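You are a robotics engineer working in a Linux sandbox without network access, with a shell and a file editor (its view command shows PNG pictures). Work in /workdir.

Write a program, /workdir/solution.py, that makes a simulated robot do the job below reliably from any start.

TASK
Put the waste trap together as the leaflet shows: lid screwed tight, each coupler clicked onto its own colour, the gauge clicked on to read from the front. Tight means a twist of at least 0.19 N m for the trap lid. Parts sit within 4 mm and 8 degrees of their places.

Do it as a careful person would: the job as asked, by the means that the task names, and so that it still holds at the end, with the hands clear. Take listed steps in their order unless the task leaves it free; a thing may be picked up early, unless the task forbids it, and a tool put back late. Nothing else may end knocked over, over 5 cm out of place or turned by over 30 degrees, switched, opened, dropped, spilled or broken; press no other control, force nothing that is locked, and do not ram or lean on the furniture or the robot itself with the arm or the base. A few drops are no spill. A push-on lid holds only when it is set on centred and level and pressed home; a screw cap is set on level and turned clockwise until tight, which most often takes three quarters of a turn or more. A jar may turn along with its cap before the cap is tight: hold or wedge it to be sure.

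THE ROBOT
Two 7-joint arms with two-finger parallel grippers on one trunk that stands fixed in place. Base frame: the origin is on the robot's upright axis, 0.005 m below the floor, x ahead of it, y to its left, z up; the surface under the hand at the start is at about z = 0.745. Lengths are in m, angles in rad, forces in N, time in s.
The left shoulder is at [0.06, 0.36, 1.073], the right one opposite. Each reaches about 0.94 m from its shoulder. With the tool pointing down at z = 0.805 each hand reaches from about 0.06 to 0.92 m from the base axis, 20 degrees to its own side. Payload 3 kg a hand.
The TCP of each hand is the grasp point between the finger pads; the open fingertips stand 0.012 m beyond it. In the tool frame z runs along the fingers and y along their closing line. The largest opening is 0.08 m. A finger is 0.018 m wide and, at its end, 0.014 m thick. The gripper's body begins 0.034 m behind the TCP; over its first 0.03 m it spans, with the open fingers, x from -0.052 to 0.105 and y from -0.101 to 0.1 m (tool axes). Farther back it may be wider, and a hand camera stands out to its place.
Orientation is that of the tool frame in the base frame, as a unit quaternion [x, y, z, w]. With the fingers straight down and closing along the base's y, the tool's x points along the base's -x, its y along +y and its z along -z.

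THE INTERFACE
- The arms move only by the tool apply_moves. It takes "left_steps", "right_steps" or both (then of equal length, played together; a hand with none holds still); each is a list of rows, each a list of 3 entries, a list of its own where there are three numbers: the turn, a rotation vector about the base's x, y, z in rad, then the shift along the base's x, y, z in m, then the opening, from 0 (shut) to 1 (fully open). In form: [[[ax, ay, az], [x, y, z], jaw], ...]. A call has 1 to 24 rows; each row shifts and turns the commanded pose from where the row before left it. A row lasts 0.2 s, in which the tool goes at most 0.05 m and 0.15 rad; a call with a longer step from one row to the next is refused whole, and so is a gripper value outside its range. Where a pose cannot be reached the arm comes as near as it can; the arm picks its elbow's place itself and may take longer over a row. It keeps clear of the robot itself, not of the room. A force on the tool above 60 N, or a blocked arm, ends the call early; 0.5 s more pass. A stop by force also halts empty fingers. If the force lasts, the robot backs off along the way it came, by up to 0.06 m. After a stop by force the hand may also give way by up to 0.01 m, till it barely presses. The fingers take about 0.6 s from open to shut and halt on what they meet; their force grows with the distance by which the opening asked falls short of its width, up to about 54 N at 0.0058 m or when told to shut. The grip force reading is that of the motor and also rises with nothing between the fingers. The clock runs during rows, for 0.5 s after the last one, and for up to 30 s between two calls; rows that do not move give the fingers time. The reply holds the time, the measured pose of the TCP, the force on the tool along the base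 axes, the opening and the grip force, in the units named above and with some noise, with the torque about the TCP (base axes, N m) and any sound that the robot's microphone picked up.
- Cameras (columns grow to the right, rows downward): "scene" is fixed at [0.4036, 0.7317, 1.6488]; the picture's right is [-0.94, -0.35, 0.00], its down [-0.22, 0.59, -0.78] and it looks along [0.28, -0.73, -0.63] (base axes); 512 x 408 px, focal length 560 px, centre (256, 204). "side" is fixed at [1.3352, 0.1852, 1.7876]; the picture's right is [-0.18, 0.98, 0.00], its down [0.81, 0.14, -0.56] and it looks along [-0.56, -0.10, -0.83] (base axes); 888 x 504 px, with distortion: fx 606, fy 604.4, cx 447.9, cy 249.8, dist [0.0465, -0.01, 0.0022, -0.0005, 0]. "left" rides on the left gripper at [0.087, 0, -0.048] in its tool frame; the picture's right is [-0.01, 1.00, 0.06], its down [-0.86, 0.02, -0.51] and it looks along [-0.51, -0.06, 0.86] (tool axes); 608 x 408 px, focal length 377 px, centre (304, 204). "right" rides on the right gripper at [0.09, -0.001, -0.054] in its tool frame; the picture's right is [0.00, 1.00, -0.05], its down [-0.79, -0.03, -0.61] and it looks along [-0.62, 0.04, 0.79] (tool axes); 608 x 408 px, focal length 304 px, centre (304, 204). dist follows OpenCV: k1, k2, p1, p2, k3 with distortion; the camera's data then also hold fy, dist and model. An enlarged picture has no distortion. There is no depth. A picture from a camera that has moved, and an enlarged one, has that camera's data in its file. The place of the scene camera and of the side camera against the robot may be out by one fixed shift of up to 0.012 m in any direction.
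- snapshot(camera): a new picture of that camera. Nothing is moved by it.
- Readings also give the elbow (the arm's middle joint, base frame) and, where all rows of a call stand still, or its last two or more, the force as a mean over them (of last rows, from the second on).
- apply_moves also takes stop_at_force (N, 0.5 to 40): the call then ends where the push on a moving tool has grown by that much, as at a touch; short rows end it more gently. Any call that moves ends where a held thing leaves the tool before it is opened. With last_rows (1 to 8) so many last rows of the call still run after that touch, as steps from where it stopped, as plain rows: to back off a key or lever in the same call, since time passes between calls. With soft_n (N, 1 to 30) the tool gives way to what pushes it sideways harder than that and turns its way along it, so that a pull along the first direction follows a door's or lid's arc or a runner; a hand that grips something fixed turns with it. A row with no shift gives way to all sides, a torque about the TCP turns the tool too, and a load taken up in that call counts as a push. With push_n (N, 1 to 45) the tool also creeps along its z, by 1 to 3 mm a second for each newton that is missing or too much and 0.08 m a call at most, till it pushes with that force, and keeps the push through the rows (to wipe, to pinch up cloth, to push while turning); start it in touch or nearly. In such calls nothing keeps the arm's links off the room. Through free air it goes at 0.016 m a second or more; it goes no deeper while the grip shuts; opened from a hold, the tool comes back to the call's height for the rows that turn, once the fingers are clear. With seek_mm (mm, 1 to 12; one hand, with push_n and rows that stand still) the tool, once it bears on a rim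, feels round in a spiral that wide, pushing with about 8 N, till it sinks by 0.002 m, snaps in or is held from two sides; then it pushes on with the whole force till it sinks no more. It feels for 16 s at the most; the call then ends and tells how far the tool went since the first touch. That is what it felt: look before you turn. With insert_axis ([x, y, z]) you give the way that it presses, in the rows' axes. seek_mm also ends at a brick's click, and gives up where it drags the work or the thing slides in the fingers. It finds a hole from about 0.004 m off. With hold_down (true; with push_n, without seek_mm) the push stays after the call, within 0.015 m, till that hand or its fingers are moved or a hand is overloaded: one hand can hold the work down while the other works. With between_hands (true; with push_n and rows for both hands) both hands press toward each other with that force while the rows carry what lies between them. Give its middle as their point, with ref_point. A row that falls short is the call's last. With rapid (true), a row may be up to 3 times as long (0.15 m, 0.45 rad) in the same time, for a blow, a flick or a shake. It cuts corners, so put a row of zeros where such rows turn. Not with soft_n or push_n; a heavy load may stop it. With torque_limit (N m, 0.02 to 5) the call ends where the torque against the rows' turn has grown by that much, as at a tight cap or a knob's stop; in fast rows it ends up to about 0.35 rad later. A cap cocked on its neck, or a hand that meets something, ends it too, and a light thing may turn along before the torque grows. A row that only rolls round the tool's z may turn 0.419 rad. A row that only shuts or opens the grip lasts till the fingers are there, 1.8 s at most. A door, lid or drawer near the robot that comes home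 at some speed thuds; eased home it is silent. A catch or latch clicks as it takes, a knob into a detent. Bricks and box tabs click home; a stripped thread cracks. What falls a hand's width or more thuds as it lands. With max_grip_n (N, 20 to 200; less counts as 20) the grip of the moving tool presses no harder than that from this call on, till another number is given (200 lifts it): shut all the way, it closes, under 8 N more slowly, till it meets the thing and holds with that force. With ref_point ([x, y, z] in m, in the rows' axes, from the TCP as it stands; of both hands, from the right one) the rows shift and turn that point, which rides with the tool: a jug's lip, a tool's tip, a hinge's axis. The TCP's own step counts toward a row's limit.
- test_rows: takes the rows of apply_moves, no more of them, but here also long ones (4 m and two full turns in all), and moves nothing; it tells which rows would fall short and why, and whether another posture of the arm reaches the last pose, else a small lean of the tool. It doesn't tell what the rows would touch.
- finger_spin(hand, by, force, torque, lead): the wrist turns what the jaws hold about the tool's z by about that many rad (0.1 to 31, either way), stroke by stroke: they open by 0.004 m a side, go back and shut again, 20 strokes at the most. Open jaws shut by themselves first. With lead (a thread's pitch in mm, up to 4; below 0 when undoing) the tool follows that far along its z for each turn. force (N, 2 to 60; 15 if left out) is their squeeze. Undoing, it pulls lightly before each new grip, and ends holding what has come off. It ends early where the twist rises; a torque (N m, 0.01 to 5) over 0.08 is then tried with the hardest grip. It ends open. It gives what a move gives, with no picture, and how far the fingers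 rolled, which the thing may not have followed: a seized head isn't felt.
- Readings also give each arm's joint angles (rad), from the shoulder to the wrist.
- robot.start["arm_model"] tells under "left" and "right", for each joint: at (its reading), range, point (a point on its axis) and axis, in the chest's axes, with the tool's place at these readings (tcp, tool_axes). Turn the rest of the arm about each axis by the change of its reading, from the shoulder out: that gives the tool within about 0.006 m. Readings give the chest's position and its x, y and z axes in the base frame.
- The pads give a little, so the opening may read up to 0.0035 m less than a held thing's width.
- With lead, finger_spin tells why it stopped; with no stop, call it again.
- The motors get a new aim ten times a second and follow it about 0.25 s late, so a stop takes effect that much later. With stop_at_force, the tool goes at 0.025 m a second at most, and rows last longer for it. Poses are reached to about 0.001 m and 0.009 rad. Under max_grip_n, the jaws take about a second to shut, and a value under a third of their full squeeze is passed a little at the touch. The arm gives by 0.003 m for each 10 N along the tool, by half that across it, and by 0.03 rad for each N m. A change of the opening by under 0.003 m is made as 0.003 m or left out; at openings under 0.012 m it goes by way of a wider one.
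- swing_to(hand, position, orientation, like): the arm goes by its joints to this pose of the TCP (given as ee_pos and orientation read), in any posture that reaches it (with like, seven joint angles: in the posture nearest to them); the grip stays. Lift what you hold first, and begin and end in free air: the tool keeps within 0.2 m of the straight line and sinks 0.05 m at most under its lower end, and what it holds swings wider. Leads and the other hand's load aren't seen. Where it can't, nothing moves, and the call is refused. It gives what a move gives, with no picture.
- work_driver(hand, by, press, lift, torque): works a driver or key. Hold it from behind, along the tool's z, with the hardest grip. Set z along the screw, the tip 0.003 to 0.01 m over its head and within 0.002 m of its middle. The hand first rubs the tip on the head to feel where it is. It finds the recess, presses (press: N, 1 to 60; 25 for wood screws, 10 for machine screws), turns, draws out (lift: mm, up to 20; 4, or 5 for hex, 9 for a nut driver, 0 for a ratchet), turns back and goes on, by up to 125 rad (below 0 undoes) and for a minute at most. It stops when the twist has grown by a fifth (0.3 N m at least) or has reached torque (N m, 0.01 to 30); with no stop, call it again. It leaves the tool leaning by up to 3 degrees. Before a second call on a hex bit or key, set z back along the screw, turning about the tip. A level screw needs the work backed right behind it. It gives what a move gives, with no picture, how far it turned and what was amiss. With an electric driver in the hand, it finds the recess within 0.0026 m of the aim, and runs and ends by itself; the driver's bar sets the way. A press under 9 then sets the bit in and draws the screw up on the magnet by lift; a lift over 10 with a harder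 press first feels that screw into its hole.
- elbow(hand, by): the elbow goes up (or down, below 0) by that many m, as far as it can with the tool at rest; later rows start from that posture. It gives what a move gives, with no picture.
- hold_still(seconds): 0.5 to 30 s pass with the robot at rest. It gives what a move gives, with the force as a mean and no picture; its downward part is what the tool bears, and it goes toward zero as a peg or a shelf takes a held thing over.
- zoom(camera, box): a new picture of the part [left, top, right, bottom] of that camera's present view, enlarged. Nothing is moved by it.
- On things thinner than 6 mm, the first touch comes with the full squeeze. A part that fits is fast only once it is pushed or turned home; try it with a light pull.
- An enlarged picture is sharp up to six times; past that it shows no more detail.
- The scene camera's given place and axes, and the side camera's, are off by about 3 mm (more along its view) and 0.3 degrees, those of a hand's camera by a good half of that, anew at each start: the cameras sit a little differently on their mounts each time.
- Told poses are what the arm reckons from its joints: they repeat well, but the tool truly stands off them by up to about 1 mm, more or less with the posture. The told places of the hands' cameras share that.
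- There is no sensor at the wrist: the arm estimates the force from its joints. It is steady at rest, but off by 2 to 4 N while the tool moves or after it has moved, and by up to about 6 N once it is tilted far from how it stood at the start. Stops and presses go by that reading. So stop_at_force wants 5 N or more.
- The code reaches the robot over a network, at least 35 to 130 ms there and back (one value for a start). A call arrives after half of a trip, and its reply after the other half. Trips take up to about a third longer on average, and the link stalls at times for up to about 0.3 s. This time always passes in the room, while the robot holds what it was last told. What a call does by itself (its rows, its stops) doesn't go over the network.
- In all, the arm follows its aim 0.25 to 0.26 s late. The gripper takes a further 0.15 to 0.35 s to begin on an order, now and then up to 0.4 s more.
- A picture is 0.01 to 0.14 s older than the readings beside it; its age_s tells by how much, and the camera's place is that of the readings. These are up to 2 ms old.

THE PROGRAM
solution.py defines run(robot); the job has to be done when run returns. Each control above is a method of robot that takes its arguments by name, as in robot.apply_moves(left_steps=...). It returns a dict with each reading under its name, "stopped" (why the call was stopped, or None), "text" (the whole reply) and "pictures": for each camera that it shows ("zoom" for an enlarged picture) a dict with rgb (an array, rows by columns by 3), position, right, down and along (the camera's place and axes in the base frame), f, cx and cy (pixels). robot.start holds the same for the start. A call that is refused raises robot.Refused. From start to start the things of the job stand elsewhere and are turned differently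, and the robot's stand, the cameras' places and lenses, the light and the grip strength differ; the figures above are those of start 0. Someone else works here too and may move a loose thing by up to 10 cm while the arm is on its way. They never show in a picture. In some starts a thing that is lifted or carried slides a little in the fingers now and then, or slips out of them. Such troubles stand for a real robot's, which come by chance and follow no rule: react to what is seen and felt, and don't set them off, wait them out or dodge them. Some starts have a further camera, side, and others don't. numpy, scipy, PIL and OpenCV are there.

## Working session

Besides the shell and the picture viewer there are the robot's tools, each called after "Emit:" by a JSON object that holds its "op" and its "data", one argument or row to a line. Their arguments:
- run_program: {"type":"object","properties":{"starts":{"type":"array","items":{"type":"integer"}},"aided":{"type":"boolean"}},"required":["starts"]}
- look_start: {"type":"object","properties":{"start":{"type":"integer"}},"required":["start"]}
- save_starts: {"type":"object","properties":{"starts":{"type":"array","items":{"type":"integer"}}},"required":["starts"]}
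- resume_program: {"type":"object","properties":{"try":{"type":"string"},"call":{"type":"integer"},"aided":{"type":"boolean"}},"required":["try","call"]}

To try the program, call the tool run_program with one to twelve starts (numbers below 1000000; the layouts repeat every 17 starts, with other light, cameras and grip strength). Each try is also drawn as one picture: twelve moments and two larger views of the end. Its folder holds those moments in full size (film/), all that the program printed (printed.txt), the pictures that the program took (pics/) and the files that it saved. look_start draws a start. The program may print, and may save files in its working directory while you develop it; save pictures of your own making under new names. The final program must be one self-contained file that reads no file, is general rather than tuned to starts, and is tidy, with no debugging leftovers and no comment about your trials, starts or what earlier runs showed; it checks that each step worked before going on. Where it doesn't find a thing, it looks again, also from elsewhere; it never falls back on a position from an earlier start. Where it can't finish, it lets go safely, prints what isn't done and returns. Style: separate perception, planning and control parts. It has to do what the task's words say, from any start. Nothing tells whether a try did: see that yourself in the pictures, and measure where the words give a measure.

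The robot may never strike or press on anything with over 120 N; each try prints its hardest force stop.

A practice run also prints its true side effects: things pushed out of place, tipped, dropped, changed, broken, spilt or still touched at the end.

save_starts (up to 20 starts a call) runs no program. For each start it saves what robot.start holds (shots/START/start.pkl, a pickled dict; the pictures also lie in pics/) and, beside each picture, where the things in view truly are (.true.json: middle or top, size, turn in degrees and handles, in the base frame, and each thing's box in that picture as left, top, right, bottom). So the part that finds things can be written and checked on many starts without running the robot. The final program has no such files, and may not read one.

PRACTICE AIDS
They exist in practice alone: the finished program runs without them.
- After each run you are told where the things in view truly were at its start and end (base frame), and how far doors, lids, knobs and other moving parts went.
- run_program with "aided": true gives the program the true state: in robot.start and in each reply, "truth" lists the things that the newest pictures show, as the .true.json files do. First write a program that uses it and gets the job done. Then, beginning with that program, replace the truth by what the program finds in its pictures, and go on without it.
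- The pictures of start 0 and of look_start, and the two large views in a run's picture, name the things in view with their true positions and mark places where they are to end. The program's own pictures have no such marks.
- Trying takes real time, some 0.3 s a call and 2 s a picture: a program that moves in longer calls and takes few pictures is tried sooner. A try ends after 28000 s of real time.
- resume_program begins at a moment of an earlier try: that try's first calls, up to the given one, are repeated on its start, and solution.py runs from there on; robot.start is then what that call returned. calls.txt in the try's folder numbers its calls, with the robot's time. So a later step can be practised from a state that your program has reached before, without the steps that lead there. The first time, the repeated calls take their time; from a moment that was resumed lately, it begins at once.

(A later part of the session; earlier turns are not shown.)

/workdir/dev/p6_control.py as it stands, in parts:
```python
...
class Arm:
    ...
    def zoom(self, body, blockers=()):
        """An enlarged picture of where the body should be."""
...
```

Emit:
{"op": "run_program", "data": {
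  "starts": [16,102,103,104,105,106,107,108,109,110],
  "aided": true
}}

```text
start 16: the program ran to its end; ended at 682 s after 395 calls; force stops 0; side effects: none; picture: runs/023_start16/film.png
truly, at the start (base frame, m): waste trap holder middle [0.818, 0.142, 0.767], turned -65.0 degrees; waste jar middle [0.746, 0.464, 0.786], turned -74.0 degrees; float ball middle [0.653, 0.333, 0.757], turned -77.0 degrees; strainer basket middle [0.77, 0.361, 0.762], turned -77.0 degrees; pleated filter middle [0.629, 0.436, 0.759], turned -77.0 degrees; trap lid middle [0.877, -0.058, 0.755], turned -85.0 degrees; hose coupler middle [0.76, -0.059, 0.752], turned -85.0 degrees; hose coupler middle [0.765, -0.116, 0.752], turned -85.0 degrees; vacuum gauge middle [0.872, -0.16, 0.752], turned -85.0 degrees; jar tray middle [0.699, 0.399, 0.739], turned -77.0 degrees; fittings tray middle [0.825, -0.111, 0.739], turned -85.0 degrees
truly, at the end (base frame, m): waste trap holder middle [0.817, 0.141, 0.767], turned -68.0 degrees; waste jar middle [0.806, 0.168, 0.794], turned -70.0 degrees; float ball middle [0.808, 0.162, 0.774], turned -87.0 degrees; strainer basket middle [0.805, 0.168, 0.828], turned -92.0 degrees; pleated filter middle [0.805, 0.168, 0.83], turned -105.0 degrees; trap lid middle [0.806, 0.168, 0.849], turned -94.0 degrees; hose coupler middle [0.807, 0.184, 0.873], turned -179.0 degrees; hose coupler middle [0.805, 0.152, 0.873], turned 11.0 degrees; vacuum gauge middle [0.836, 0.094, 0.807], turned -63.0 degrees; jar tray middle [0.699, 0.399, 0.739], turned -77.0 degrees
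lid: the lid is not where it was expected
The lid is tight with 0.72 N m.
The waste trap is together.

start 102: the program ran to its end; ended at 759 s after 408 calls; force stops 0; side effects: none; picture: runs/023_start102/film.png
truly, at the start (base frame, m): waste trap holder middle [0.792, -0.277, 0.779], turned -84.0 degrees; waste jar middle [0.906, 0.068, 0.798], turned -102.0 degrees; float ball middle [0.761, -0.005, 0.769], turned -105.0 degrees; strainer basket middle [0.878, -0.037, 0.774], turned -105.0 degrees; pleated filter middle [0.789, 0.1, 0.771], turned -105.0 degrees; trap lid middle [0.766, -0.467, 0.767], turned -105.0 degrees; hose coupler middle [0.656, -0.428, 0.764], turned -105.0 degrees; hose coupler middle [0.641, -0.485, 0.764], turned -105.0 degrees; vacuum gauge middle [0.727, -0.564, 0.764], turned -105.0 degrees
truly, at the end (base frame, m): waste trap holder middle [0.792, -0.277, 0.779], turned -85.0 degrees; waste jar middle [0.79, -0.248, 0.806], turned -85.0 degrees; float ball middle [0.789, -0.247, 0.786], turned 70.0 degrees; strainer basket middle [0.789, -0.248, 0.84], turned -8.0 degrees; pleated filter middle [0.788, -0.248, 0.842], turned 121.0 degrees; trap lid middle [0.79, -0.248, 0.861], turned -103.0 degrees; hose coupler middle [0.793, -0.233, 0.885], turned -70.0 degrees; hose coupler middle [0.786, -0.264, 0.885], turned -60.0 degrees; vacuum gauge middle [0.796, -0.328, 0.819], turned -85.0 degrees; fittings tray middle [0.7, -0.501, 0.751], turned -105.0 degrees
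jar: it slipped out of the fingers
jar: the jar is not where it was expected
The lid is tight with 0.84 N m.
The waste trap is together.

start 103: the program ran to its end; ended at 585 s after 336 calls; force stops 0; side effects: none; picture: runs/023_start103/film.png
truly, at the start (base frame, m): waste trap holder middle [0.815, -0.242, 0.765], turned -106.0 degrees; waste jar middle [0.9, 0.086, 0.784], turned -101.0 degrees; float ball middle [0.756, 0.009, 0.755], turned -104.0 degrees; strainer basket middle [0.873, -0.02, 0.76], turned -104.0 degrees; pleated filter middle [0.782, 0.115, 0.757], turned -104.0 degrees; trap lid middle [0.773, -0.417, 0.753], turned -104.0 degrees; hose coupler middle [0.662, -0.38, 0.751], turned -104.0 degrees; hose coupler middle [0.648, -0.438, 0.751], turned -104.0 degrees; vacuum gauge middle [0.735, -0.515, 0.751], turned -104.0 degrees; fittings tray middle [0.707, -0.452, 0.737], turned -104.0 degrees; blue plug middle [0.727, -0.694, 0.738], turned 69.0 degrees; yellow plug middle [0.756, -0.684, 0.738], turned 70.0 degrees; blue plug middle [0.721, -0.719, 0.738], turned 68.0 degrees; red plug middle [0.784, -0.675, 0.738], turned -91.0 degrees; green plug middle [0.812, -0.666, 0.738], turned -100.0 degrees
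truly, at the end (base frame, m): waste trap holder middle [0.815, -0.242, 0.765], turned -106.0 degrees; waste jar middle [0.823, -0.213, 0.792], turned -108.0 degrees; float ball middle [0.826, -0.218, 0.772], turned 10.0 degrees; strainer basket middle [0.824, -0.214, 0.826], turned 157.0 degrees; pleated filter middle [0.824, -0.214, 0.828], turned 148.0 degrees; trap lid middle [0.823, -0.213, 0.847], turned 131.0 degrees; hose coupler middle [0.834, -0.225, 0.871], turned -103.0 degrees; hose coupler middle [0.813, -0.202, 0.871], turned -103.0 degrees; vacuum gauge middle [0.802, -0.29, 0.805], turned -106.0 degrees; fittings tray middle [0.707, -0.452, 0.737], turned -104.0 degrees
The lid is tight with 1.04 N m.
The waste trap is together.

start 104: the program ran to its end; ended at 1134 s after 690 calls; force stops 0; side effects: none; picture: runs/023_start104/film.png
truly, at the start (base frame, m): waste trap holder middle [0.777, 0.228, 0.768], turned -87.0 degrees; waste jar middle [0.768, 0.51, 0.787], turned -79.0 degrees; float ball middle [0.655, 0.388, 0.758], turned -82.0 degrees; strainer basket middle [0.783, 0.406, 0.763], turned -82.0 degrees; pleated filter middle [0.64, 0.492, 0.76], turned -82.0 degrees; trap lid middle [0.84, -0.018, 0.756], turned -82.0 degrees; hose coupler middle [0.716, -0.025, 0.754], turned -82.0 degrees; hose coupler middle [0.723, -0.081, 0.754], turned -82.0 degrees; vacuum gauge middle [0.838, -0.119, 0.754], turned -82.0 degrees; jar tray middle [0.712, 0.449, 0.741], turned -82.0 degrees
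truly, at the end (base frame, m): waste trap holder middle [0.776, 0.228, 0.768], turned -88.0 degrees; waste jar middle [0.776, 0.257, 0.794], turned -88.0 degrees; float ball middle [0.779, 0.251, 0.774], turned -82.0 degrees; strainer basket middle [0.776, 0.256, 0.828], turned -88.0 degrees; pleated filter middle [0.776, 0.256, 0.829], turned -109.0 degrees; trap lid middle [0.776, 0.257, 0.848], turned 130.0 degrees; hose coupler middle [0.766, 0.269, 0.871], turned -64.0 degrees; hose coupler middle [0.723, -0.081, 0.754], turned -82.0 degrees; vacuum gauge middle [0.839, -0.119, 0.754], turned -82.0 degrees; jar tray middle [0.712, 0.449, 0.741], turned -82.0 degrees
The lid is tight with 1.04 N m.
red coupler: it did not click
red coupler: it did not click
red coupler: it did not click
red coupler: it did not click
red coupler: it did not click
red coupler: it did not click
red coupler: it did not click
red coupler: it did not click
red coupler: it did not click
red coupler: it did not click
red coupler: it did not click
red coupler: it did not click
Stopped: the red coupler would not go on
Not done: red coupler, white coupler, gauge.

start 105: the program ran to its end; ended at 1249 s after 732 calls; force stops 0; side effects: none; picture: runs/023_start105/film.png
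truly, at the start (base frame, m): waste trap holder middle [0.789, -0.141, 0.767], turned -96.0 degrees; waste jar middle [0.863, 0.126, 0.785], turned -100.0 degrees; float ball middle [0.718, 0.05, 0.756], turned -103.0 degrees; strainer basket middle [0.84, 0.022, 0.761], turned -103.0 degrees; pleated filter middle [0.741, 0.153, 0.759], turned -103.0 degrees; trap lid middle [0.742, -0.399, 0.755], turned -115.0 degrees; hose coupler middle [0.637, -0.339, 0.752], turned -115.0 degrees; hose coupler middle [0.612, -0.391, 0.752], turned -115.0 degrees; vacuum gauge middle [0.685, -0.485, 0.752], turned -115.0 degrees; jar tray middle [0.791, 0.088, 0.74], turned -103.0 degrees; fittings tray middle [0.669, -0.418, 0.74], turned -115.0 degrees
truly, at the end (base frame, m): waste trap holder middle [0.789, -0.14, 0.767], turned -97.0 degrees; waste jar middle [0.791, -0.112, 0.792], turned -97.0 degrees; float ball middle [0.786, -0.117, 0.773], turned -132.0 degrees; strainer basket middle [0.792, -0.112, 0.825], turned -120.0 degrees; pleated filter middle [0.792, -0.111, 0.827], turned -25.0 degrees; trap lid middle [0.791, -0.112, 0.845], turned 14.0 degrees; hose coupler middle [0.806, -0.109, 0.868], turned 39.0 degrees; hose coupler middle [0.612, -0.391, 0.752], turned -115.0 degrees; vacuum gauge middle [0.685, -0.485, 0.752], turned -115.0 degrees; fittings tray middle [0.669, -0.418, 0.74], turned -115.0 degrees; blue plug middle [0.703, -0.672, 0.741], turned 74.0 degrees
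jar: the jar is not where it was expected
The lid is tight with 0.51 N m.
red coupler: it did not click
red coupler: it did not click
red coupler: it did not click
red coupler: it did not click
red coupler: it did not click
red coupler: it did not click
red coupler: it did not click
red coupler: it did not click
red coupler: it did not click
red coupler: it did not click
red coupler: it did not click
red coupler: it did not click
Stopped: the red coupler would not go on
Not done: red coupler, white coupler, gauge.

start 106: the program ran to its end; ended at 729 s after 465 calls; force stops 0; side effects: none; picture: runs/023_start106/film.png
truly, at the start (base frame, m): waste trap holder middle [0.784, 0.148, 0.77], turned -46.0 degrees; waste jar middle [0.744, 0.45, 0.789], turned -78.0 degrees; float ball middle [0.634, 0.328, 0.759], turned -81.0 degrees; strainer basket middle [0.76, 0.347, 0.764], turned -81.0 degrees; pleated filter middle [0.618, 0.431, 0.761], turned -81.0 degrees; trap lid middle [0.817, -0.091, 0.757], turned -81.0 degrees; hose coupler middle [0.695, -0.101, 0.754], turned -81.0 degrees; hose coupler middle [0.704, -0.157, 0.754], turned -81.0 degrees; vacuum gauge middle [0.819, -0.192, 0.754], turned -81.0 degrees; jar tray middle [0.689, 0.389, 0.741], turned -81.0 degrees; fittings tray middle [0.767, -0.147, 0.741], turned -81.0 degrees
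truly, at the end (base frame, m): waste trap holder middle [0.784, 0.148, 0.77], turned -46.0 degrees; waste jar middle [0.762, 0.17, 0.797], turned -46.0 degrees; float ball middle [0.764, 0.171, 0.777], turned -79.0 degrees; strainer basket middle [0.763, 0.171, 0.833], turned -96.0 degrees; pleated filter middle [0.618, 0.431, 0.761], turned -81.0 degrees; trap lid middle [0.817, -0.091, 0.757], turned -81.0 degrees; hose coupler middle [0.695, -0.101, 0.754], turned -81.0 degrees; hose coupler middle [0.704, -0.157, 0.754], turned -81.0 degrees; vacuum gauge middle [0.819, -0.192, 0.754], turned -81.0 degrees; jar tray middle [0.689, 0.389, 0.741], turned -81.0 degrees
filter: the filter is not where it was expected
filter: the filter is not where it was expected
filter: the filter is not where it was expected
filter: the filter is not where it was expected
filter: the filter is not where it was expected
filter: the filter is not where it was expected
filter: the filter is not where it was expected
filter: the filter is not where it was expected
filter: the filter is not where it was expected
filter: the filter is not where it was expected
filter: the filter is not where it was expected
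filter: the filter is not where it was expected
Stopped: the filter would not go on
Not done: filter, lid, red coupler, white coupler, gauge.

start 107: the program ran to its end; ended at 319 s after 177 calls; force stops 13, the hardest at 86 N; side effects: trap lid is still touched; trap float does not stay where it was left; picture: runs/023_start107/film.png
truly, at the start (base frame, m): waste trap holder middle [0.804, 0.064, 0.768], turned -90.0 degrees; waste jar middle [0.793, 0.35, 0.788], turned -85.0 degrees; float ball middle [0.673, 0.239, 0.755], turned -88.0 degrees; strainer basket middle [0.796, 0.244, 0.761], turned -88.0 degrees; pleated filter middle [0.669, 0.346, 0.758], turned -88.0 degrees; trap lid middle [0.8, -0.199, 0.754], turned -90.0 degrees; hose coupler middle [0.681, -0.19, 0.751], turned -90.0 degrees; hose coupler middle [0.681, -0.248, 0.751], turned -90.0 degrees; vacuum gauge middle [0.786, -0.301, 0.751], turned -90.0 degrees; fittings tray middle [0.743, -0.248, 0.736], turned -90.0 degrees; jar tray middle [0.733, 0.295, 0.736], turned -88.0 degrees; blue plug middle [0.84, -0.462, 0.737], turned 86.0 degrees; yellow plug middle [0.865, -0.445, 0.737], turned 87.0 degrees; blue plug middle [0.841, -0.488, 0.737], turned 85.0 degrees; red plug middle [0.89, -0.428, 0.737], turned -75.0 degrees; green plug middle [0.914, -0.412, 0.737], turned -85.0 degrees
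truly, at the end (base frame, m): waste trap holder middle [0.771, -0.091, 0.768], turned -96.0 degrees; waste jar middle [0.531, -0.504, 1.051], turned 52.0 degrees; float ball middle [0.537, -0.501, 1.028], turned 147.0 degrees; strainer basket middle [0.51, -0.504, 1.082], turned 174.0 degrees; pleated filter middle [0.507, -0.505, 1.083], turned -70.0 degrees; trap lid middle [0.495, -0.504, 1.108], turned 162.0 degrees; hose coupler middle [0.666, -0.231, 0.751], turned -96.0 degrees; hose coupler middle [0.66, -0.289, 0.751], turned -96.0 degrees; vacuum gauge middle [0.758, -0.353, 0.751], turned -96.0 degrees
lid: it does not go in
lid: stopped in row 19 (right hand): the force on the tool passed its limit at 85 N (the readings are from after the stop); the commanded pose is now the measured one
lid: stopped in row 7 (right hand): the force on the tool passed its limit at 74 N (the readings are from after the stop); the commanded pose is now the measured one
lid: stopped in row 5 (right hand): the force on the tool passed its limit at 77 N (the readings are from after the stop); the commanded pose is now the measured one
lid: stopped in row 5 (right hand): the force on the tool passed its limit at 86 N (the readings are from after the stop); the commanded pose is now the measured one
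lid: stopped in row 5 (right hand): the force on the tool passed its limit at 78 N (the readings are from after the stop); the commanded pose is now the measured one
lid: stopped in row 5 (right hand): the force on the tool passed its limit at 86 N (the readings are from after the stop); the commanded pose is now the measured one
lid: stopped in row 5 (right hand): the force on the tool passed its limit at 84 N (the readings are from after the stop); the commanded pose is now the measured one
lid: stopped in row 5 (right hand): the force on the tool passed its limit at 82 N (the readings are from after the stop); the commanded pose is now the measured one
lid: stopped in row 5 (right hand): the force on the tool passed its limit at 81 N (the readings are from after the stop); the commanded pose is now the measured one
lid: stopped in row 5 (right hand): the force on the tool passed its limit at 76 N (the readings are from after the stop); the commanded pose is now the measured one
lid: stopped in row 5 (right hand): the force on the tool passed its limit at 85 N (the readings are from after the stop); the commanded pose is now the measured one
Stopped: the lid would not go on
Not done: lid, red coupler, white coupler, gauge.

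start 108: the program ran to its end; ended at 503 s after 257 calls; force stops 0; side effects: trap lid was dropped, not set down; picture: runs/023_start108/film.png
truly, at the start (base frame, m): waste trap holder middle [0.763, 0.157, 0.777], turned -86.0 degrees; waste jar middle [0.73, 0.476, 0.797], turned -76.0 degrees; float ball middle [0.623, 0.35, 0.764], turned -79.0 degrees; strainer basket middle [0.749, 0.374, 0.77], turned -79.0 degrees; pleated filter middle [0.604, 0.453, 0.768], turned -79.0 degrees; trap lid middle [0.814, -0.043, 0.763], turned -79.0 degrees; hose coupler middle [0.691, -0.056, 0.76], turned -79.0 degrees; hose coupler middle [0.701, -0.112, 0.76], turned -79.0 degrees; vacuum gauge middle [0.817, -0.143, 0.76], turned -79.0 degrees; jar tray middle [0.676, 0.413, 0.746], turned -79.0 degrees
truly, at the end (base frame, m): waste trap holder middle [0.763, 0.157, 0.777], turned -86.0 degrees; waste jar middle [0.778, 0.259, 0.795], turned 29.0 degrees; float ball middle [0.779, 0.252, 0.788], turned 69.0 degrees; strainer basket middle [0.771, 0.294, 0.78], turned 33.0 degrees; pleated filter middle [0.771, 0.296, 0.777], turned 31.0 degrees; trap lid middle [0.767, 0.315, 0.773], turned -180.0 degrees; hose coupler middle [0.691, -0.056, 0.76], turned -79.0 degrees; hose coupler middle [0.701, -0.112, 0.76], turned -79.0 degrees; vacuum gauge middle [0.817, -0.143, 0.76], turned -79.0 degrees; jar tray middle [0.676, 0.415, 0.746], turned -79.0 degrees
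lid: the lid is not where it was expected
Stopped: the lid is not to be found
Not done: lid, red coupler, white coupler, gauge.

start 109: the program ran to its end; ended at 666 s after 354 calls; force stops 0; side effects: none; picture: runs/023_start109/film.png
truly, at the start (base frame, m): waste trap holder middle [0.812, 0.143, 0.772], turned -86.0 degrees; waste jar middle [0.809, 0.484, 0.793], turned -84.0 degrees; float ball middle [0.695, 0.373, 0.76], turned -87.0 degrees; strainer basket middle [0.815, 0.38, 0.766], turned -87.0 degrees; pleated filter middle [0.689, 0.478, 0.763], turned -87.0 degrees; trap lid middle [0.836, -0.06, 0.758], turned -87.0 degrees; hose coupler middle [0.719, -0.057, 0.756], turned -87.0 degrees; hose coupler middle [0.722, -0.114, 0.756], turned -87.0 degrees; vacuum gauge middle [0.827, -0.16, 0.756], turned -87.0 degrees; fittings tray middle [0.782, -0.11, 0.741], turned -87.0 degrees; blue plug middle [0.877, -0.325, 0.742], turned 90.0 degrees; yellow plug middle [0.901, -0.308, 0.742], turned 90.0 degrees; blue plug middle [0.878, -0.351, 0.742], turned 88.0 degrees
truly, at the end (base frame, m): waste trap holder middle [0.812, 0.143, 0.772], turned -86.0 degrees; waste jar middle [0.76, -0.073, 0.77], turned -146.0 degrees; float ball middle [0.777, -0.061, 0.762], turned 70.0 degrees; strainer basket middle [0.729, -0.094, 0.769], turned 126.0 degrees; pleated filter middle [0.728, -0.094, 0.768], turned 126.0 degrees; trap lid middle [0.711, -0.107, 0.771], turned 122.0 degrees; hose coupler middle [0.76, -0.124, 0.756], turned -81.0 degrees; hose coupler middle [0.736, -0.142, 0.756], turned -61.0 degrees; vacuum gauge middle [0.826, -0.161, 0.756], turned -86.0 degrees; jar tray middle [0.752, 0.429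, 0.741], turned -87.0 degrees
basket: the basket is not where it was expected
lid: the lid is not where it was expected
lid: the arm fell short
lid: the arm fell short
Stopped: the lid is not to be found
Not done: lid, red coupler, white coupler, gauge.

start 110: the program ran to its end; ended at 572 s after 329 calls; force stops 0; side effects: none; picture: runs/023_start110/film.png
truly, at the start (base frame, m): waste trap holder middle [0.8, 0.153, 0.777], turned -82.0 degrees; waste jar middle [0.743, 0.481, 0.796], turned -77.0 degrees; float ball middle [0.637, 0.358, 0.768], turned -80.0 degrees; strainer basket middle [0.761, 0.38, 0.772], turned -80.0 degrees; pleated filter middle [0.62, 0.459, 0.77], turned -80.0 degrees; trap lid middle [0.823, -0.059, 0.766], turned -79.0 degrees; hose coupler middle [0.703, -0.074, 0.763], turned -79.0 degrees; hose coupler middle [0.713, -0.128, 0.763], turned -79.0 degrees; vacuum gauge middle [0.827, -0.158, 0.763], turned -79.0 degrees; jar tray middle [0.69, 0.419, 0.75], turned -80.0 degrees
truly, at the end (base frame, m): waste trap holder middle [0.801, 0.153, 0.777], turned -83.0 degrees; waste jar middle [0.797, 0.182, 0.803], turned -85.0 degrees; float ball middle [0.791, 0.183, 0.783], turned -68.0 degrees; strainer basket middle [0.798, 0.181, 0.836], turned -93.0 degrees; pleated filter middle [0.798, 0.182, 0.838], turned -102.0 degrees; trap lid middle [0.797, 0.182, 0.856], turned 161.0 degrees; hose coupler middle [0.812, 0.177, 0.879], turned -58.0 degrees; hose coupler middle [0.783, 0.187, 0.879], turned 112.0 degrees; vacuum gauge middle [0.806, 0.105, 0.816], turned -84.0 degrees; jar tray middle [0.69, 0.419, 0.75], turned -80.0 degrees
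The lid is tight with 0.74 N m.
The waste trap is together.
```

```bash
cd /workdir && awk '/PLAN lid/{f=1} f' runs/023_start107/log.txt | cut -c1-200 | head -32; echo ======; awk '/PLAN lid/{f=1} f' runs/023_start108/log.txt | cut -c1-170 | sed -n 9,40p
```

```text
127 217s PLAN lid right tilt -0.5 cost 0.6 
133 227s   look lid 1 e0.95 c0.85 last0.95 sh0.96 err [-0.1 -0.6 -0.9] dy0.3
135 229s   look lid 2 e0.92 c0.92 last0.89 sh1.00 err [-0.1 -0.5 -1.1] dy0.2
136 233s    lower [ 0.1 -0.2  0.1] F[ 1.4 -1.5  0. ] tw0.05 w80.0 z755.2 strain[ 0.1 -0.2  0.1] q1 0.1
137 233s   look lid 3 e0.92 c0.94 last0.90 sh0.71 err [-0.1 -0.4 -1.2] dy0.2
138 236s    close  F[ 0.7 -1.5  0.1] tw-0.02 w64.4 z755.5 strain[0.2 0.1 0.4] q1 0.1
140 240s   look holder 1 e0.90 c1.00 last0.90 sh0.46 err [ 0.1 -0.1 -3.9] dy0.4
142 242s   look holder 2 e0.90 c0.94 last0.88 sh0.59 err [-0.3 -0.4 -4.1] dy0.4
144 244s   look holder 3 e0.90 c0.96 last0.91 sh0.47 err [-0.4 -0.4 -4.4] dy0.4
145 244s   load q0.87/0.87 moved [-0.3 -0.4  0.2] err [-0.5 -0.3 -1.2] dy0.4
147 248s    lower [ 0.   0.8 25.9] F[-0.3 -1.   1.8] tw-0.01 w64.4 z882.6 strain[0. 0. 0.] q1 -0.2
149 249s   look holder 4 e0.90 c0.97 last0.93 sh0.48 err [-0.4 -0.5 -4.6] dy0.4
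150 249s   load q0.87/0.87 moved [0.5 0.1 0.1] err [ 0.5 -0.  -0.5] dy0.4
152 253s    lower [ 0.4  0.7 26.2] F[-1.  -1.5  1. ] tw0.06 w64.4 z882.6 strain[0. 0. 0.] q1 -0.2
153 263s    ! ['the right tool went since the first touch: [0.0026, -0.0013, -0.0109]', 'stopped in row 2 (right hand): it sank and bears again, or is held from two sides; the commanded pose is now th
153 263s    seek  F[-0.5 -1.6  2.2] tw0.23 w64.4 z871.7 strain[0. 0. 0.] q1 -0.2
155 264s   look holder 5 e0.90 c0.98 last0.91 sh0.48 err [-0.4 -0.6 -4.7] dy0.4
156 264s   load q0.88/0.89 moved [-0.1 -0.   0. ] err [ 0.2 -0.8 -1. ] dy-0.3
158 268s    lower [ 0.6 -0.4 25.2] F[-1.8 -1.   0. ] tw0.01 w64.4 z881.5 strain[0. 0. 0.] q1 -0.2
159 286s    ! ['the right tool went since the first touch: [-0.0018, -0.0005, 0.0001]']
159 286s    seek  F[1.4 1.7 9.2] tw0.04 w64.2 z865.4 strain[0.  0.  4.5] q1 -0.2
160 287s TROUBLE it does not go in
161 292s    ! ['stopped in row 19 (right hand): the force on the tool passed its limit at 85 N (the readings are from after the stop); the commanded pose is now the m']
161 292s TROUBLE stopped in row 19 (right hand): the force on the tool passed its limit at 85 N (the readings are from after the stop); the commanded pose is now the measured one
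162 293s    ! ['stopped in row 7 (right hand): the force on the tool passed its limit at 74 N (the readings are from after the stop); the commanded pose is now the me']
162 293s TROUBLE stopped in row 7 (right hand): the force on the tool passed its limit at 74 N (the readings are from after the stop); the commanded pose is now the measured one
163 295s    ! ['stopped in row 5 (right hand): the force on the tool passed its limit at 77 N (the readings are from after the stop); the commanded pose is now the me']
163 295s TROUBLE stopped in row 5 (right hand): the force on the tool passed its limit at 77 N (the readings are from after the stop); the commanded pose is now the measured one
164 296s    ! ['stopped in row 5 (right hand): the force on the tool passed its limit at 86 N (the readings are from after the stop); the commanded pose is now the me']
164 296s TROUBLE stopped in row 5 (right hand): the force on the tool passed its limit at 86 N (the readings are from after the stop); the commanded pose is now the measured one
166 299s    ! ['stopped in row 5 (right hand): the force on the tool passed its limit at 78 N (the readings are from after the stop); the commanded pose is now the me']
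166 299s TROUBLE stopped in row 5 (right hand): the force on the tool passed its limit at 78 N (the readings are from after the stop); the commanded pose is now the measured one
======
141 238s   look holder 3 e0.82 c0.90 last0.88 sh0.76 err [ 0.1  1.5 -0.7] dy0.1
142 238s   load q0.93/0.93 moved [-0.3  0.  -0. ] err [-0.1  0.4  1. ] dy0.1
144 243s    lower [ 0.2 -0.1  7. ] F[-0.4 -0.3  1. ] tw-0.14 w63.1 z876.5 strain[0. 0. 0.] q1 -0.1
149 250s   look lid 1 e0.93 c0.94 last0.93 sh0.97 err [-0.3  0.2  0.7] dy-0.0
151 252s   look lid 2 e0.91 c0.97 last0.92 sh1.00 err [-0.4  0.2  0.9] dy-0.0
152 256s    lower [0.1 0.3 0.6] F[ 0.5 -2.5  2.3] tw-0.01 w80.0 z873.9 strain[0.1 0.3 0.6] q1 0.1
153 258s    close  F[ 0.7 -2.5  2.2] tw-0.02 w63.7 z873.9 strain[0.2 0.3 0.6] q1 0.1
154 260s    press  F[ 1.2 -1.6 16. ] tw-0.10 w63.7 z873.8 strain[ 2.2 -0.3  9.5] q1 0.1
155 267s    twist 1.41 F[ 1.6 -0.3 13. ] tw-0.06 w63.7 z872.9 strain[2.1 0.1 9.2] q1 -0.1
156 268s    press  F[-0.7 -1.5 17.8] tw-0.05 w63.7 z872.8 strain[ 2.9 -0.1 12.2] q1 -0.1
157 274s    twist 1.40 F[ 2.6 -2.2 15.6] tw-0.16 w63.7 z872.4 strain[ 2.9  0.2 12.4] q1 -0.3
158 275s    press  F[ 1.8 -2.1 19. ] tw-0.16 w63.7 z872.4 strain[ 3.2  0.2 14.1] q1 -0.3
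159 282s    twist 1.38 F[ 3.2 -2.4 17.9] tw-0.07 w63.7 z871.4 strain[ 3.4  0.2 13.7] q1 -0.4
166 297s   look lid 1 e0.89 c0.96 last0.89 sh0.94 err [-0.3  0.1  0.5] dy0.2
168 299s   look lid 2 e0.90 c0.98 last0.90 sh1.00 err [-0.2  0.3  0.3] dy0.3
169 303s    lower [-0.  -0.7  0.7] F[ 1.3 -1.2  1.1] tw0.05 w77.7 z871.3 strain[-0.  -0.7  0.7] q1 0.1
170 305s    close  F[ 1.2 -1.5  0.9] tw0.06 w62.9 z871.4 strain[ 0.1 -0.6  0.8] q1 0.1
171 306s    press  F[ 1.1 -0.6 14.4] tw0.06 w62.9 z871.3 strain[ 2.1 -1.1  9.7] q1 0.1
172 312s    twist 1.40 F[ 0.9  0.3 14.2] tw-0.11 w62.8 z870.4 strain[ 2.5 -1.3  9.4] q1 -0.1
173 313s    press  F[-0.1  0.6 17.1] tw-0.12 w62.8 z870.4 strain[ 3.1 -1.4 12.1] q1 -0.1
174 319s    twist 1.40 F[ 0.9  0.  16.5] tw0.14 w62.8 z869.6 strain[ 3.1 -2.3 11.9] q1 -0.3
175 320s    press  F[ 0.3  0.4 18.1] tw0.13 w62.8 z869.6 strain[ 3.5 -2.4 13.3] q1 -0.3
176 326s    twist 1.39 F[ 3.8 -0.2 16.7] tw0.04 w62.7 z868.9 strain[ 3.  -2.2 13.1] q1 -0.5
183 341s   look lid 1 e0.95 c0.97 last0.95 sh0.91 err [0.1 0.2 0.3] dy-0.0
185 343s   look lid 2 e0.92 c0.99 last0.91 sh1.00 err [0.  0.2 0.6] dy-0.0
186 347s    lower [-0.2 -0.3 -0.7] F[ 0.5 -0.8  1.1] tw0.07 w79.7 z868.1 strain[-0.2 -0.3 -0.7] q1 0.0
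187 349s    close  F[ 0.3 -0.5  1. ] tw0.03 w62.9 z867.9 strain[ 0.1 -0.2 -0.9] q1 0.0
188 351s    press  F[ 1.2  0.1 13.1] tw0.03 w62.9 z867.8 strain[ 1.9 -0.7  7.5] q1 0.0
189 356s    twist 1.40 F[ 0.6 -1.1 11.8] tw-0.11 w62.9 z867.1 strain[ 2.  -0.6  7.4] q1 -0.2
190 357s    press  F[ 1.8 -1.9 15.1] tw-0.05 w62.9 z867.1 strain[ 2.4 -0.7 10.1] q1 -0.2
191 362s    twist 1.40 F[ 2.9 -0.5 14.3] tw0.11 w62.8 z866.4 strain[ 2.2 -0.8 10. ] q1 -0.4
192 363s    press  F[ 2.2 -0.1 16.1] tw0.11 w62.8 z866.4 strain[ 2.6 -0.8 11.3] q1 -0.4
```

```bash
cd /workdir && awk '$1>=193' runs/023_start108/log.txt | cut -c1-170 | head -10; sed -n 193,204p runs/023_start108/calls.txt | tr '\n' ';'; echo; echo ==== 109; grep -n -B6 -m1 "TROUBLE the lid" runs/023_start109/log.txt | cut -c1-170; echo === 16; grep -n -B5 -A12 -m1 "TROUBLE the lid" runs/023_start16/log.txt | cut -c1-150; grep -h calib runs/023_*/log.txt | cut -c1-140
```

```text
193 369s    twist 1.39 F[ 4.   0.3 15.7] tw-0.05 w62.8 z865.8 strain[ 2.1 -0.8 11.3] q1 -0.5
200 382s TROUBLE the lid is not where it was expected
200 382s   look lid 1 e0.21 c0.43 last0.17 sh0.97 err [  -6.1 -124.3   91.2] dy-14.9 lean 0.0/111
212 403s   INSPECT holder True ['0.71', '0.72'] err [0.3 1.  0.5] dy0.0
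221 421s   INSPECT lid False ['0.04', '0.05'] err [  -3.8 -127.9   90.7] dy-15.3 lean 4.9/111
225 429s   find lid q0.31 [777.1 304.9 763.4] lean 0
233 443s   find lid q0.29 [788.2 294.3 763.4] lean 0
246 469s   find lid q0.27 [787.1 275.7 763.4] lean 0
256 492s   find lid q0.24 [808.1 265.3 763.4] lean 0
256 492s TROUBLE the lid is not to be found
193 368.6 s apply_moves;194 369.9 s apply_moves;195 370.9 s apply_moves;196 372.2 s apply_moves;197 374.0 s apply_moves;198 379.4 s apply_moves;199 382.4 s apply_moves;200 382.5 s zoom;201 386.9 s apply_moves;202 387.0 s snapshot;203 389.4 s apply_moves;204 389.5 s snapshot;
==== 109
136-258 468s    twist 0.02 F[ 0.9  1.4 14.8] tw0.35 w62.8 z859.7 strain[ 2.  -0.5  8.9] q1 -0.1
137-259 468s    twist 0.02 F[ 0.7  2.5 13.8] tw0.36 w62.8 z859.7 strain[ 2.  -0.5  8.9] q1 -0.1
138-260 469s    twist 0.01 F[ 0.6  2.4 15.7] tw0.28 w62.8 z859.7 strain[ 2.  -0.5  8.9] q1 -0.1
139-261 470s    twist 0.01 F[ 0.4  1.3 15.5] tw0.29 w62.8 z859.7 strain[ 2.  -0.5  8.9] q1 -0.1
140-262 471s    twist 0.01 F[ 1.   2.2 15.1] tw0.38 w62.8 z859.7 strain[ 2.1 -0.6  8.9] q1 -0.1
141-263 472s    twist 0.01 F[ 1.3  1.7 14.9] tw0.50 w62.8 z859.7 strain[ 2.3 -0.3  8.9] q1 -0.1
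142:270 493s TROUBLE the lid is not where it was expected
=== 16
64-121 200s    lower [ 0.4 -0.2  2.6] F[-1.7  1.2  2.4] tw-0.04 w31.9 z865.3 strain[ 0.4 -0.2  2.6] q1 -0.0
65-125 203s   look filter 1 e1.00 c1.00 last1.00 sh1.00 err [ 0.4  0.3 -0.9]
66-127 205s   look filter 2 e1.00 c1.00 last1.00 sh1.00 err [ 0.9  0.2 -1.7]
67-127 205s CHECK filter [ 1.   0.  -0.4] yaw 0.0
68-136 217s PLAN lid right tilt -0.6 cost 1.2 via [690.  30.]
69:140 228s TROUBLE the lid is not where it was expected
70-140 228s   look lid 1 e0.04 c0.27 last0.02 sh0.90 err [ 52.3 -17.4  -2.8] dy-1.4
71-154 253s   INSPECT holder True ['0.74', '0.75'] err [-0.3 -0.2 -0.7] dy-0.6
72-160 264s   find lid q0.87 [821.6 -44.8 754. ] lean 0
73-168 281s   INSPECT lid True ['0.83', '0.83'] err [ 0.7 -0.  -1.8] dy0.2
74-168 281s PLAN lid left tilt -0.5 cost 0.7 
75-173 292s   look lid 1 e0.98 c0.95 last0.98 sh1.00 err [ 0.5 -1.2 -0.4] dy0.1
76-175 294s   look lid 2 e0.94 c0.98 last0.94 sh1.00 err [ 0.3 -0.7 -1.5] dy0.2
77-176 298s    lower [-0.2 -0.1  2.9] F[0.1 3.1 4. ] tw-0.15 w77.0 z759.5 strain[-0.2 -0.1  2.9] q1 -0.0
78-177 298s   look lid 3 e0.94 c0.98 last0.92 sh0.74 err [-0.8 -0.5 -2.1] dy0.3
79-178 300s    close  F[3.2 3.3 3.6] tw-0.22 w58.1 z759.4 strain[0.  0.5 2.8] q1 -0.0
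80-181 310s   look holder 1 e0.67 c0.90 last0.67 sh0.74 err [-1.1 -0.8 -0.6] dy-0.5
81-183 312s   look holder 2 e0.78 c0.79 last0.89 sh0.74 err [-1.  -0.9 -0.7] dy-0.4
21 31s   calib filter 6 q0.93 s0.979 [ 0.8 -1.6  0.6] [1.7 1.7 0.1] err [ 0.5 -0.2 -0. ]
34 82s   calib red coupler 6 q0.93 s0.969 [0.6 1.2 0.3] [-0.   1.4 -2.1] err [-0.5 -0.4  0.1]
21 29s   calib filter 6 q0.93 s0.973 [ 0.  -3.2 -3.5] [ 1.   1.9 -1.2] err [0.2 0.1 0. ]
34 78s   calib red coupler 6 q0.92 s0.968 [-1.2 -1.2 -4.7] [ 1.  -0.4  0. ] err [-0.1 -0.2 -1. ]
21 31s   calib filter 6 q0.94 s0.955 [-0.6 -0.4  2.2] [ 0.4  0.3 -2.5] err [1.2 0.3 0.1]
35 82s   calib red coupler 6 q0.95 s0.946 [-1.5  1.1 -0.7] [-0.5 -1.2  2.2] err [-0.4  0.4 -1.1]
21 30s   calib filter 6 q0.91 s0.935 [-0.9 -2.3  1.3] [ 0.8  0.6 -1.4] err [0.1 0.2 0.1]
34 80s   calib red coupler 6 q0.92 s0.927 [ 0.2 -0.3  0.6] [ 0.8  0.2 -2.5] err [ 0.4  0.6 -0. ]
21 26s   calib filter 6 q0.93 s1.007 [ 0.2 -0.2 -1.1] [0.6 0.1 0.5] err [-0.3  0.3  0.3]
35 77s   calib red coupler 6 q0.94 s0.999 [ 0.6 -0.5 -1.5] [ 0.5  0.2 -1.2] err [-0.5 -0.4 -0.6]
21 30s   calib filter 6 q0.93 s1.075 [-2.  -0.7 -0.8] [1.4 0.3 0.4] err [ 0.1 -0.2  0.1]
35 81s   calib red coupler 6 q0.93 s1.061 [-0.4  0.4 -2. ] [ 0.2 -0.1 -2.9] err [-0.1  0.2 -1. ]
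21 28s   calib filter 6 q0.93 s1.065 [ 0.8 -1.2  0.6] [2.5 1.4 2.2] err [0.1 0.  0.2]
35 79s   calib red coupler 6 q0.93 s1.051 [-2.   0.  -1.8] [ 0.5 -1.2  0.6] err [-0.3  0.5 -0.2]
21 30s   calib filter 6 q0.91 s1.067 [-2.4 -0.2 -0.5] [ 0.3 -1.1  0.3] err [-1.  -0.2 -0.1]
35 81s   calib red coupler 6 q0.95 s1.057 [-1.3 -0.3 -2. ] [ 0.7 -0.5 -1.4] err [-0.1  0.3 -0.9]
21 30s   calib filter 6 q0.94 s0.946 [-2.2  0.   1.2] [ 0.7 -0.7  1.3] err [ 0.3 -0.5 -0.1]
35 81s   calib red coupler 6 q0.95 s0.935 [-1.2 -0.1 -2.3] [ 0.9 -0.4 -2.5] err [-0.4  0.4  0.3]
21 27s   calib filter 6 q0.91 s0.975 [ 0.4  0.1 -0.9] [-0.1  0.3  1.3] err [-0.3  0.4 -0.6]
35 80s   calib red coupler 6 q0.95 s0.976 [-1.1 -1.  -0.8] [ 0.7 -0.3 -1.1] err [ 0.9  0.7 -0.8]
```

```bash
cd /workdir && ls runs/023_start108/film runs/023_start109/film | tr '\n' ' '; sed -n 158,166p runs/023_start108/calls.txt | tr '\n' ';'; sed -n 176,183p runs/023_start108/calls.txt | tr '\n' ';'; echo;  awk '$1>=236 && $1<=272' runs/023_start109/log.txt | cut -c1-150; sed -n 263,270p runs/023_start109/calls.txt | tr '\n' ';'; ls runs/023_start108/pics | tail -70 | head -8
```

```text
runs/023_start108/film: 00_0s.png 01_18s.png 02_71s.png 03_94s.png 04_122s.png 05_147s.png 06_187s.png 07_223s.png 08_282s.png 09_338s.png 10_426s.png 11_503s.png  runs/023_start109/film: 00_0s.png 01_22s.png 02_73s.png 03_102s.png 04_132s.png 05_169s.png 06_214s.png 07_267s.png 08_337s.png 09_425s.png 10_537s.png 11_666s.png 158 274.7 s apply_moves;159 282.3 s apply_moves;160 284.2 s apply_moves;161 286.2 s apply_moves;162 287.6 s apply_moves;163 288.8 s apply_moves;164 294.2 s apply_moves;165 297.2 s apply_moves;166 297.3 s zoom;176 325.6 s apply_moves;177 327.6 s apply_moves;178 329.5 s apply_moves;179 330.9 s apply_moves;180 332.6 s apply_moves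;181 338.2 s apply_moves;182 341.2 s apply_moves;183 341.2 s zoom;
236 413s    press  F[ 4.9 -0.6 18.8] tw0.32 w64.1 z863.3 strain[ 2.3 -1.  11.8] q1 0.1
237 418s    twist 1.40 F[-2.6 -1.1 18.7] tw0.18 w64.1 z862.5 strain[ 2.  -1.4 11.6] q1 -0.0
238 419s    press  F[-0.8 -1.  18.2] tw0.15 w64.1 z862.5 strain[ 2.1 -1.4 12.4] q1 -0.0
239 425s    twist 1.40 F[-0.6 -1.1 19.4] tw0.13 w64.1 z861.8 strain[ 1.6 -1.3 12.3] q1 -0.2
240 426s    press  F[-0.5 -1.2 19.5] tw0.13 w64.1 z861.8 strain[ 1.7 -1.3 12.7] q1 -0.1
241 430s    twist 0.96 F[ 0.6 -2.5 16.5] tw0.22 w64.1 z861.3 strain[ 1.7 -0.7 12.6] q1 -0.2
248 445s   look lid 1 e0.92 c1.00 last0.92 sh0.96 err [-0.8  0.8 -0.9] dy0.0
250 446s   look lid 2 e0.91 c1.00 last0.90 sh1.00 err [-0.9  0.6 -0.6] dy0.1
251 450s    lower [ 0.1  0.1 -0.4] F[ 1.  -0.2  1. ] tw0.18 w78.1 z861.3 strain[ 0.1  0.1 -0.4] q1 0.2
252 452s    close  F[1.9 0.3 0.7] tw0.17 w62.9 z861.4 strain[ 0.2  0.2 -0.3] q1 0.2
253 454s    press  F[ 3.   1.1 13.1] tw0.10 w62.9 z861.3 strain[ 1.9 -0.1  8.6] q1 0.2
254 459s    twist 1.41 F[ 0.8  1.1 12.4] tw0.17 w62.9 z860.4 strain[ 1.1 -0.4  8.3] q1 0.0
255 460s    press  F[ 1.1  0.1 17.9] tw0.18 w62.9 z860.4 strain[ 2.  -0.5 12.1] q1 0.0
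256 465s    ! ['stopped in row 20 (left hand): the torque grew by the amount asked; the commanded pose is now the measured one']
256 465s    twist 1.20 F[2.  1.7 1.4] tw0.18 w62.9 z859.8 strain[0. 0. 0.] q1 -0.1
257 466s    press  F[ 2.5  1.6 13.4] tw0.18 w62.9 z859.7 strain[ 1.9 -0.5  8.9] q1 -0.1
258 468s    twist 0.02 F[ 0.9  1.4 14.8] tw0.35 w62.8 z859.7 strain[ 2.  -0.5  8.9] q1 -0.1
259 468s    twist 0.02 F[ 0.7  2.5 13.8] tw0.36 w62.8 z859.7 strain[ 2.  -0.5  8.9] q1 -0.1
260 469s    twist 0.01 F[ 0.6  2.4 15.7] tw0.28 w62.8 z859.7 strain[ 2.  -0.5  8.9] q1 -0.1
261 470s    twist 0.01 F[ 0.4  1.3 15.5] tw0.29 w62.8 z859.7 strain[ 2.  -0.5  8.9] q1 -0.1
262 471s    twist 0.01 F[ 1.   2.2 15.1] tw0.38 w62.8 z859.7 strain[ 2.1 -0.6  8.9] q1 -0.1
263 472s    twist 0.01 F[ 1.3  1.7 14.9] tw0.50 w62.8 z859.7 strain[ 2.3 -0.3  8.9] q1 -0.1
270 493s TROUBLE the lid is not where it was expected
270 493s   look lid 1 e0.13 c0.22 last0.07 sh0.97 err [ 55.7   1.7 -44.1] dy-150.0
263 472.4 s apply_moves;264 473.3 s apply_moves;265 478.9 s apply_moves;266 484.5 s apply_moves;267 485.9 s apply_moves;268 487.5 s apply_moves;269 492.9 s apply_moves;270 493.0 s zoom;166_zoom.json
166_zoom.png
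167_zoom.json
167_zoom.png
175_zoom.json
175_zoom.png
177_zoom.json
177_zoom.png
```

```bash
cd /workdir && cat > solution.py <<'EOF'
def show(r):
    print(r['time_s'], [ (s, round(r[s+'_width'],4), r[s+'_gripper_force'], r[s+'_ee_pos'][2]) for s in ('left','right')], [l[:200] for l in r['text'].split('\n') if not l.startswith(('left_','right_','chest','time_s'))])
def run(robot):
    show(robot.start)
    for i in range(2): show(robot.hold_still(seconds=0.5))
EOF
```

```text
(no output)
```

Emit:
{"op": "resume_program", "data": {
  "try": "023_start108",
  "call": 195
}}

```text
start 108: the program ran to its end; ended at 373 s after 2 calls; force stops 0; side effects: trap lid is still touched; picture: runs/024_start108/film.png
truly, at the start (base frame, m): waste trap holder middle [0.763, 0.157, 0.777], turned -86.0 degrees; waste jar middle [0.73, 0.476, 0.797], turned -76.0 degrees; float ball middle [0.623, 0.35, 0.764], turned -79.0 degrees; strainer basket middle [0.749, 0.374, 0.77], turned -79.0 degrees; pleated filter middle [0.604, 0.453, 0.768], turned -79.0 degrees; trap lid middle [0.814, -0.043, 0.763], turned -79.0 degrees; hose coupler middle [0.691, -0.056, 0.76], turned -79.0 degrees; hose coupler middle [0.701, -0.112, 0.76], turned -79.0 degrees; vacuum gauge middle [0.817, -0.143, 0.76], turned -79.0 degrees; jar tray middle [0.676, 0.413, 0.746], turned -79.0 degrees
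truly, at the end (base frame, m): waste trap holder middle [0.763, 0.157, 0.777], turned -86.0 degrees; waste jar middle [0.762, 0.186, 0.808], turned -86.0 degrees; float ball middle [0.765, 0.18, 0.785], turned -74.0 degrees; strainer basket middle [0.763, 0.182, 0.845], turned -95.0 degrees; pleated filter middle [0.763, 0.181, 0.846], turned -103.0 degrees; trap lid middle [0.763, 0.182, 0.869], turned 165.0 degrees; hose coupler middle [0.691, -0.056, 0.76], turned -79.0 degrees; hose coupler middle [0.701, -0.112, 0.76], turned -79.0 degrees; vacuum gauge middle [0.817, -0.143, 0.76], turned -79.0 degrees; jar tray middle [0.677, 0.414, 0.746], turned -79.0 degrees; waste trap leaflet middle [1.055, 0.227, 0.873], turned -76.0 degrees; fittings tray middle [0.764, -0.1, 0.746], turned -79.0 degrees
370.9 [('left', 0.0768, 0.1, 0.866), ('right', 0.08, 0.0, 1.1)] ["left joints allow a turn about the tool's z of: [1.745, -4.712]"]
371.9 [('left', 0.0768, 0.0, 0.8661), ('right', 0.08, 0.0, 1.1)] []
373.0 [('left', 0.0768, 0.0, 0.8662), ('right', 0.08, 0.1, 1.1)] []
```

Emit:
{"op": "resume_program", "data": {
  "try": "023_start109",
  "call": 265
}}

```text
start 109: the program ran to its end; ended at 481 s after 2 calls; force stops 0; side effects: trap lid is still touched; picture: runs/025_start109/film.png
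truly, at the start (base frame, m): waste trap holder middle [0.812, 0.143, 0.772], turned -86.0 degrees; waste jar middle [0.809, 0.484, 0.793], turned -84.0 degrees; float ball middle [0.695, 0.373, 0.76], turned -87.0 degrees; strainer basket middle [0.815, 0.38, 0.766], turned -87.0 degrees; pleated filter middle [0.689, 0.478, 0.763], turned -87.0 degrees; trap lid middle [0.836, -0.06, 0.758], turned -87.0 degrees; hose coupler middle [0.719, -0.057, 0.756], turned -87.0 degrees; hose coupler middle [0.722, -0.114, 0.756], turned -87.0 degrees; vacuum gauge middle [0.827, -0.16, 0.756], turned -87.0 degrees; fittings tray middle [0.782, -0.11, 0.741], turned -87.0 degrees; blue plug middle [0.877, -0.325, 0.742], turned 90.0 degrees; yellow plug middle [0.901, -0.308, 0.742], turned 90.0 degrees; blue plug middle [0.878, -0.351, 0.742], turned 88.0 degrees
truly, at the end (base frame, m): waste trap holder middle [0.812, 0.143, 0.772], turned -86.0 degrees; waste jar middle [0.809, 0.175, 0.802], turned -88.0 degrees; float ball middle [0.812, 0.175, 0.78], turned -74.0 degrees; strainer basket middle [0.809, 0.173, 0.839], turned -118.0 degrees; pleated filter middle [0.81, 0.174, 0.841], turned -117.0 degrees; trap lid middle [0.809, 0.175, 0.862], turned 128.0 degrees; hose coupler middle [0.719, -0.057, 0.756], turned -87.0 degrees; hose coupler middle [0.722, -0.114, 0.756], turned -87.0 degrees; vacuum gauge middle [0.827, -0.16, 0.756], turned -87.0 degrees; jar tray middle [0.752, 0.429, 0.741], turned -87.0 degrees; waste trap leaflet middle [1.115, 0.203, 0.868], turned -80.0 degrees; fittings tray middle [0.782, -0.11, 0.741], turned -87.0 degrees
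478.9 [('left', 0.0629, 0.1, 0.8598), ('right', 0.0778, 0.0, 1.0997)] ["left joints allow a turn about the tool's z of: [3.142, -3.142]"]
480.0 [('left', 0.0629, 0.1, 0.8598), ('right', 0.0778, 0.0, 1.0997)] []
481.1 [('left', 0.0629, 0.0, 0.8598), ('right', 0.0778, 0.0, 1.0997)] []
```

```bash
cd /workdir && cat > solution.py <<'EOF'
def show(t,r):
    print(t,r['time_s'], round(r['left_width'],4), r['left_gripper_force'], r['left_ee_pos'], r['left_contact_force'], r['left_moment'][2], r['stopped'])
def run(robot):
    robot.zoom(camera='left',box=[100,130,508,404])
    def go(t,rows,**k):
        r=robot.apply_moves(left_steps=rows,**k); show(t,r); return r['left_width']>0.075
    Z=[0,0,0]
    if go('back',[[[0,0,0.02],Z,1]]*2+[[Z,Z,1]]*2): return
    if go('down',[[Z,[0,0,-0.002],1]]*3+[[Z,Z,1]]*2): return
    if go('up',[[Z,[0,0,0.002],1]]*3+[[Z,Z,1]]*2): return
    go('close',[[Z,Z,0]]*2)
    if go('open',[[Z,Z,1]]*2): return
    if go('back',[[[0,0,0.03],Z,1]]*4+[[Z,Z,1]]*2): return
EOF
```

```text
(no output)
```

Emit:
{"op": "resume_program", "data": {
  "try": "023_start109",
  "call": 265
}}

```text
start 109: the program ran to its end; ended at 489 s after 6 calls; force stops 0; side effects: trap lid is still touched; picture: runs/026_start109/film.png
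truly, at the start (base frame, m): waste trap holder middle [0.812, 0.143, 0.772], turned -86.0 degrees; waste jar middle [0.809, 0.484, 0.793], turned -84.0 degrees; float ball middle [0.695, 0.373, 0.76], turned -87.0 degrees; strainer basket middle [0.815, 0.38, 0.766], turned -87.0 degrees; pleated filter middle [0.689, 0.478, 0.763], turned -87.0 degrees; trap lid middle [0.836, -0.06, 0.758], turned -87.0 degrees; hose coupler middle [0.719, -0.057, 0.756], turned -87.0 degrees; hose coupler middle [0.722, -0.114, 0.756], turned -87.0 degrees; vacuum gauge middle [0.827, -0.16, 0.756], turned -87.0 degrees; fittings tray middle [0.782, -0.11, 0.741], turned -87.0 degrees; blue plug middle [0.877, -0.325, 0.742], turned 90.0 degrees; yellow plug middle [0.901, -0.308, 0.742], turned 90.0 degrees; blue plug middle [0.878, -0.351, 0.742], turned 88.0 degrees
truly, at the end (base frame, m): waste trap holder middle [0.812, 0.143, 0.772], turned -86.0 degrees; waste jar middle [0.813, 0.176, 0.804], turned -86.0 degrees; float ball middle [0.819, 0.179, 0.781], turned -71.0 degrees; strainer basket middle [0.816, 0.178, 0.841], turned -112.0 degrees; trap lid middle [0.816, 0.177, 0.864], turned 131.0 degrees; hose coupler middle [0.719, -0.057, 0.756], turned -87.0 degrees; hose coupler middle [0.722, -0.114, 0.756], turned -87.0 degrees; vacuum gauge middle [0.827, -0.16, 0.756], turned -87.0 degrees; jar tray middle [0.752, 0.429, 0.741], turned -87.0 degrees; waste trap leaflet middle [1.115, 0.203, 0.868], turned -80.0 degrees; fittings tray middle [0.782, -0.11, 0.741], turned -87.0 degrees
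back 480.4 0.0629 0.1 [0.809, 0.1746, 0.86] [1.0, -0.3, 4.2] 0.15 None
down 481.9 0.063 0.1 [0.8091, 0.1746, 0.86] [-3.0, 1.1, 13.4] 0.13 None
up 483.5 0.063 0.1 [0.8091, 0.1746, 0.86] [1.0, -0.2, 4.3] 0.14 None
close 484.7 0.063 56.2 [0.8091, 0.1746, 0.86] [1.3, -0.2, 4.2] 0.2 None
open 488.9 0.0799 0.0 [0.8085, 0.1739, 0.8597] [-1.0, -1.7, 4.4] 0.3 None
```

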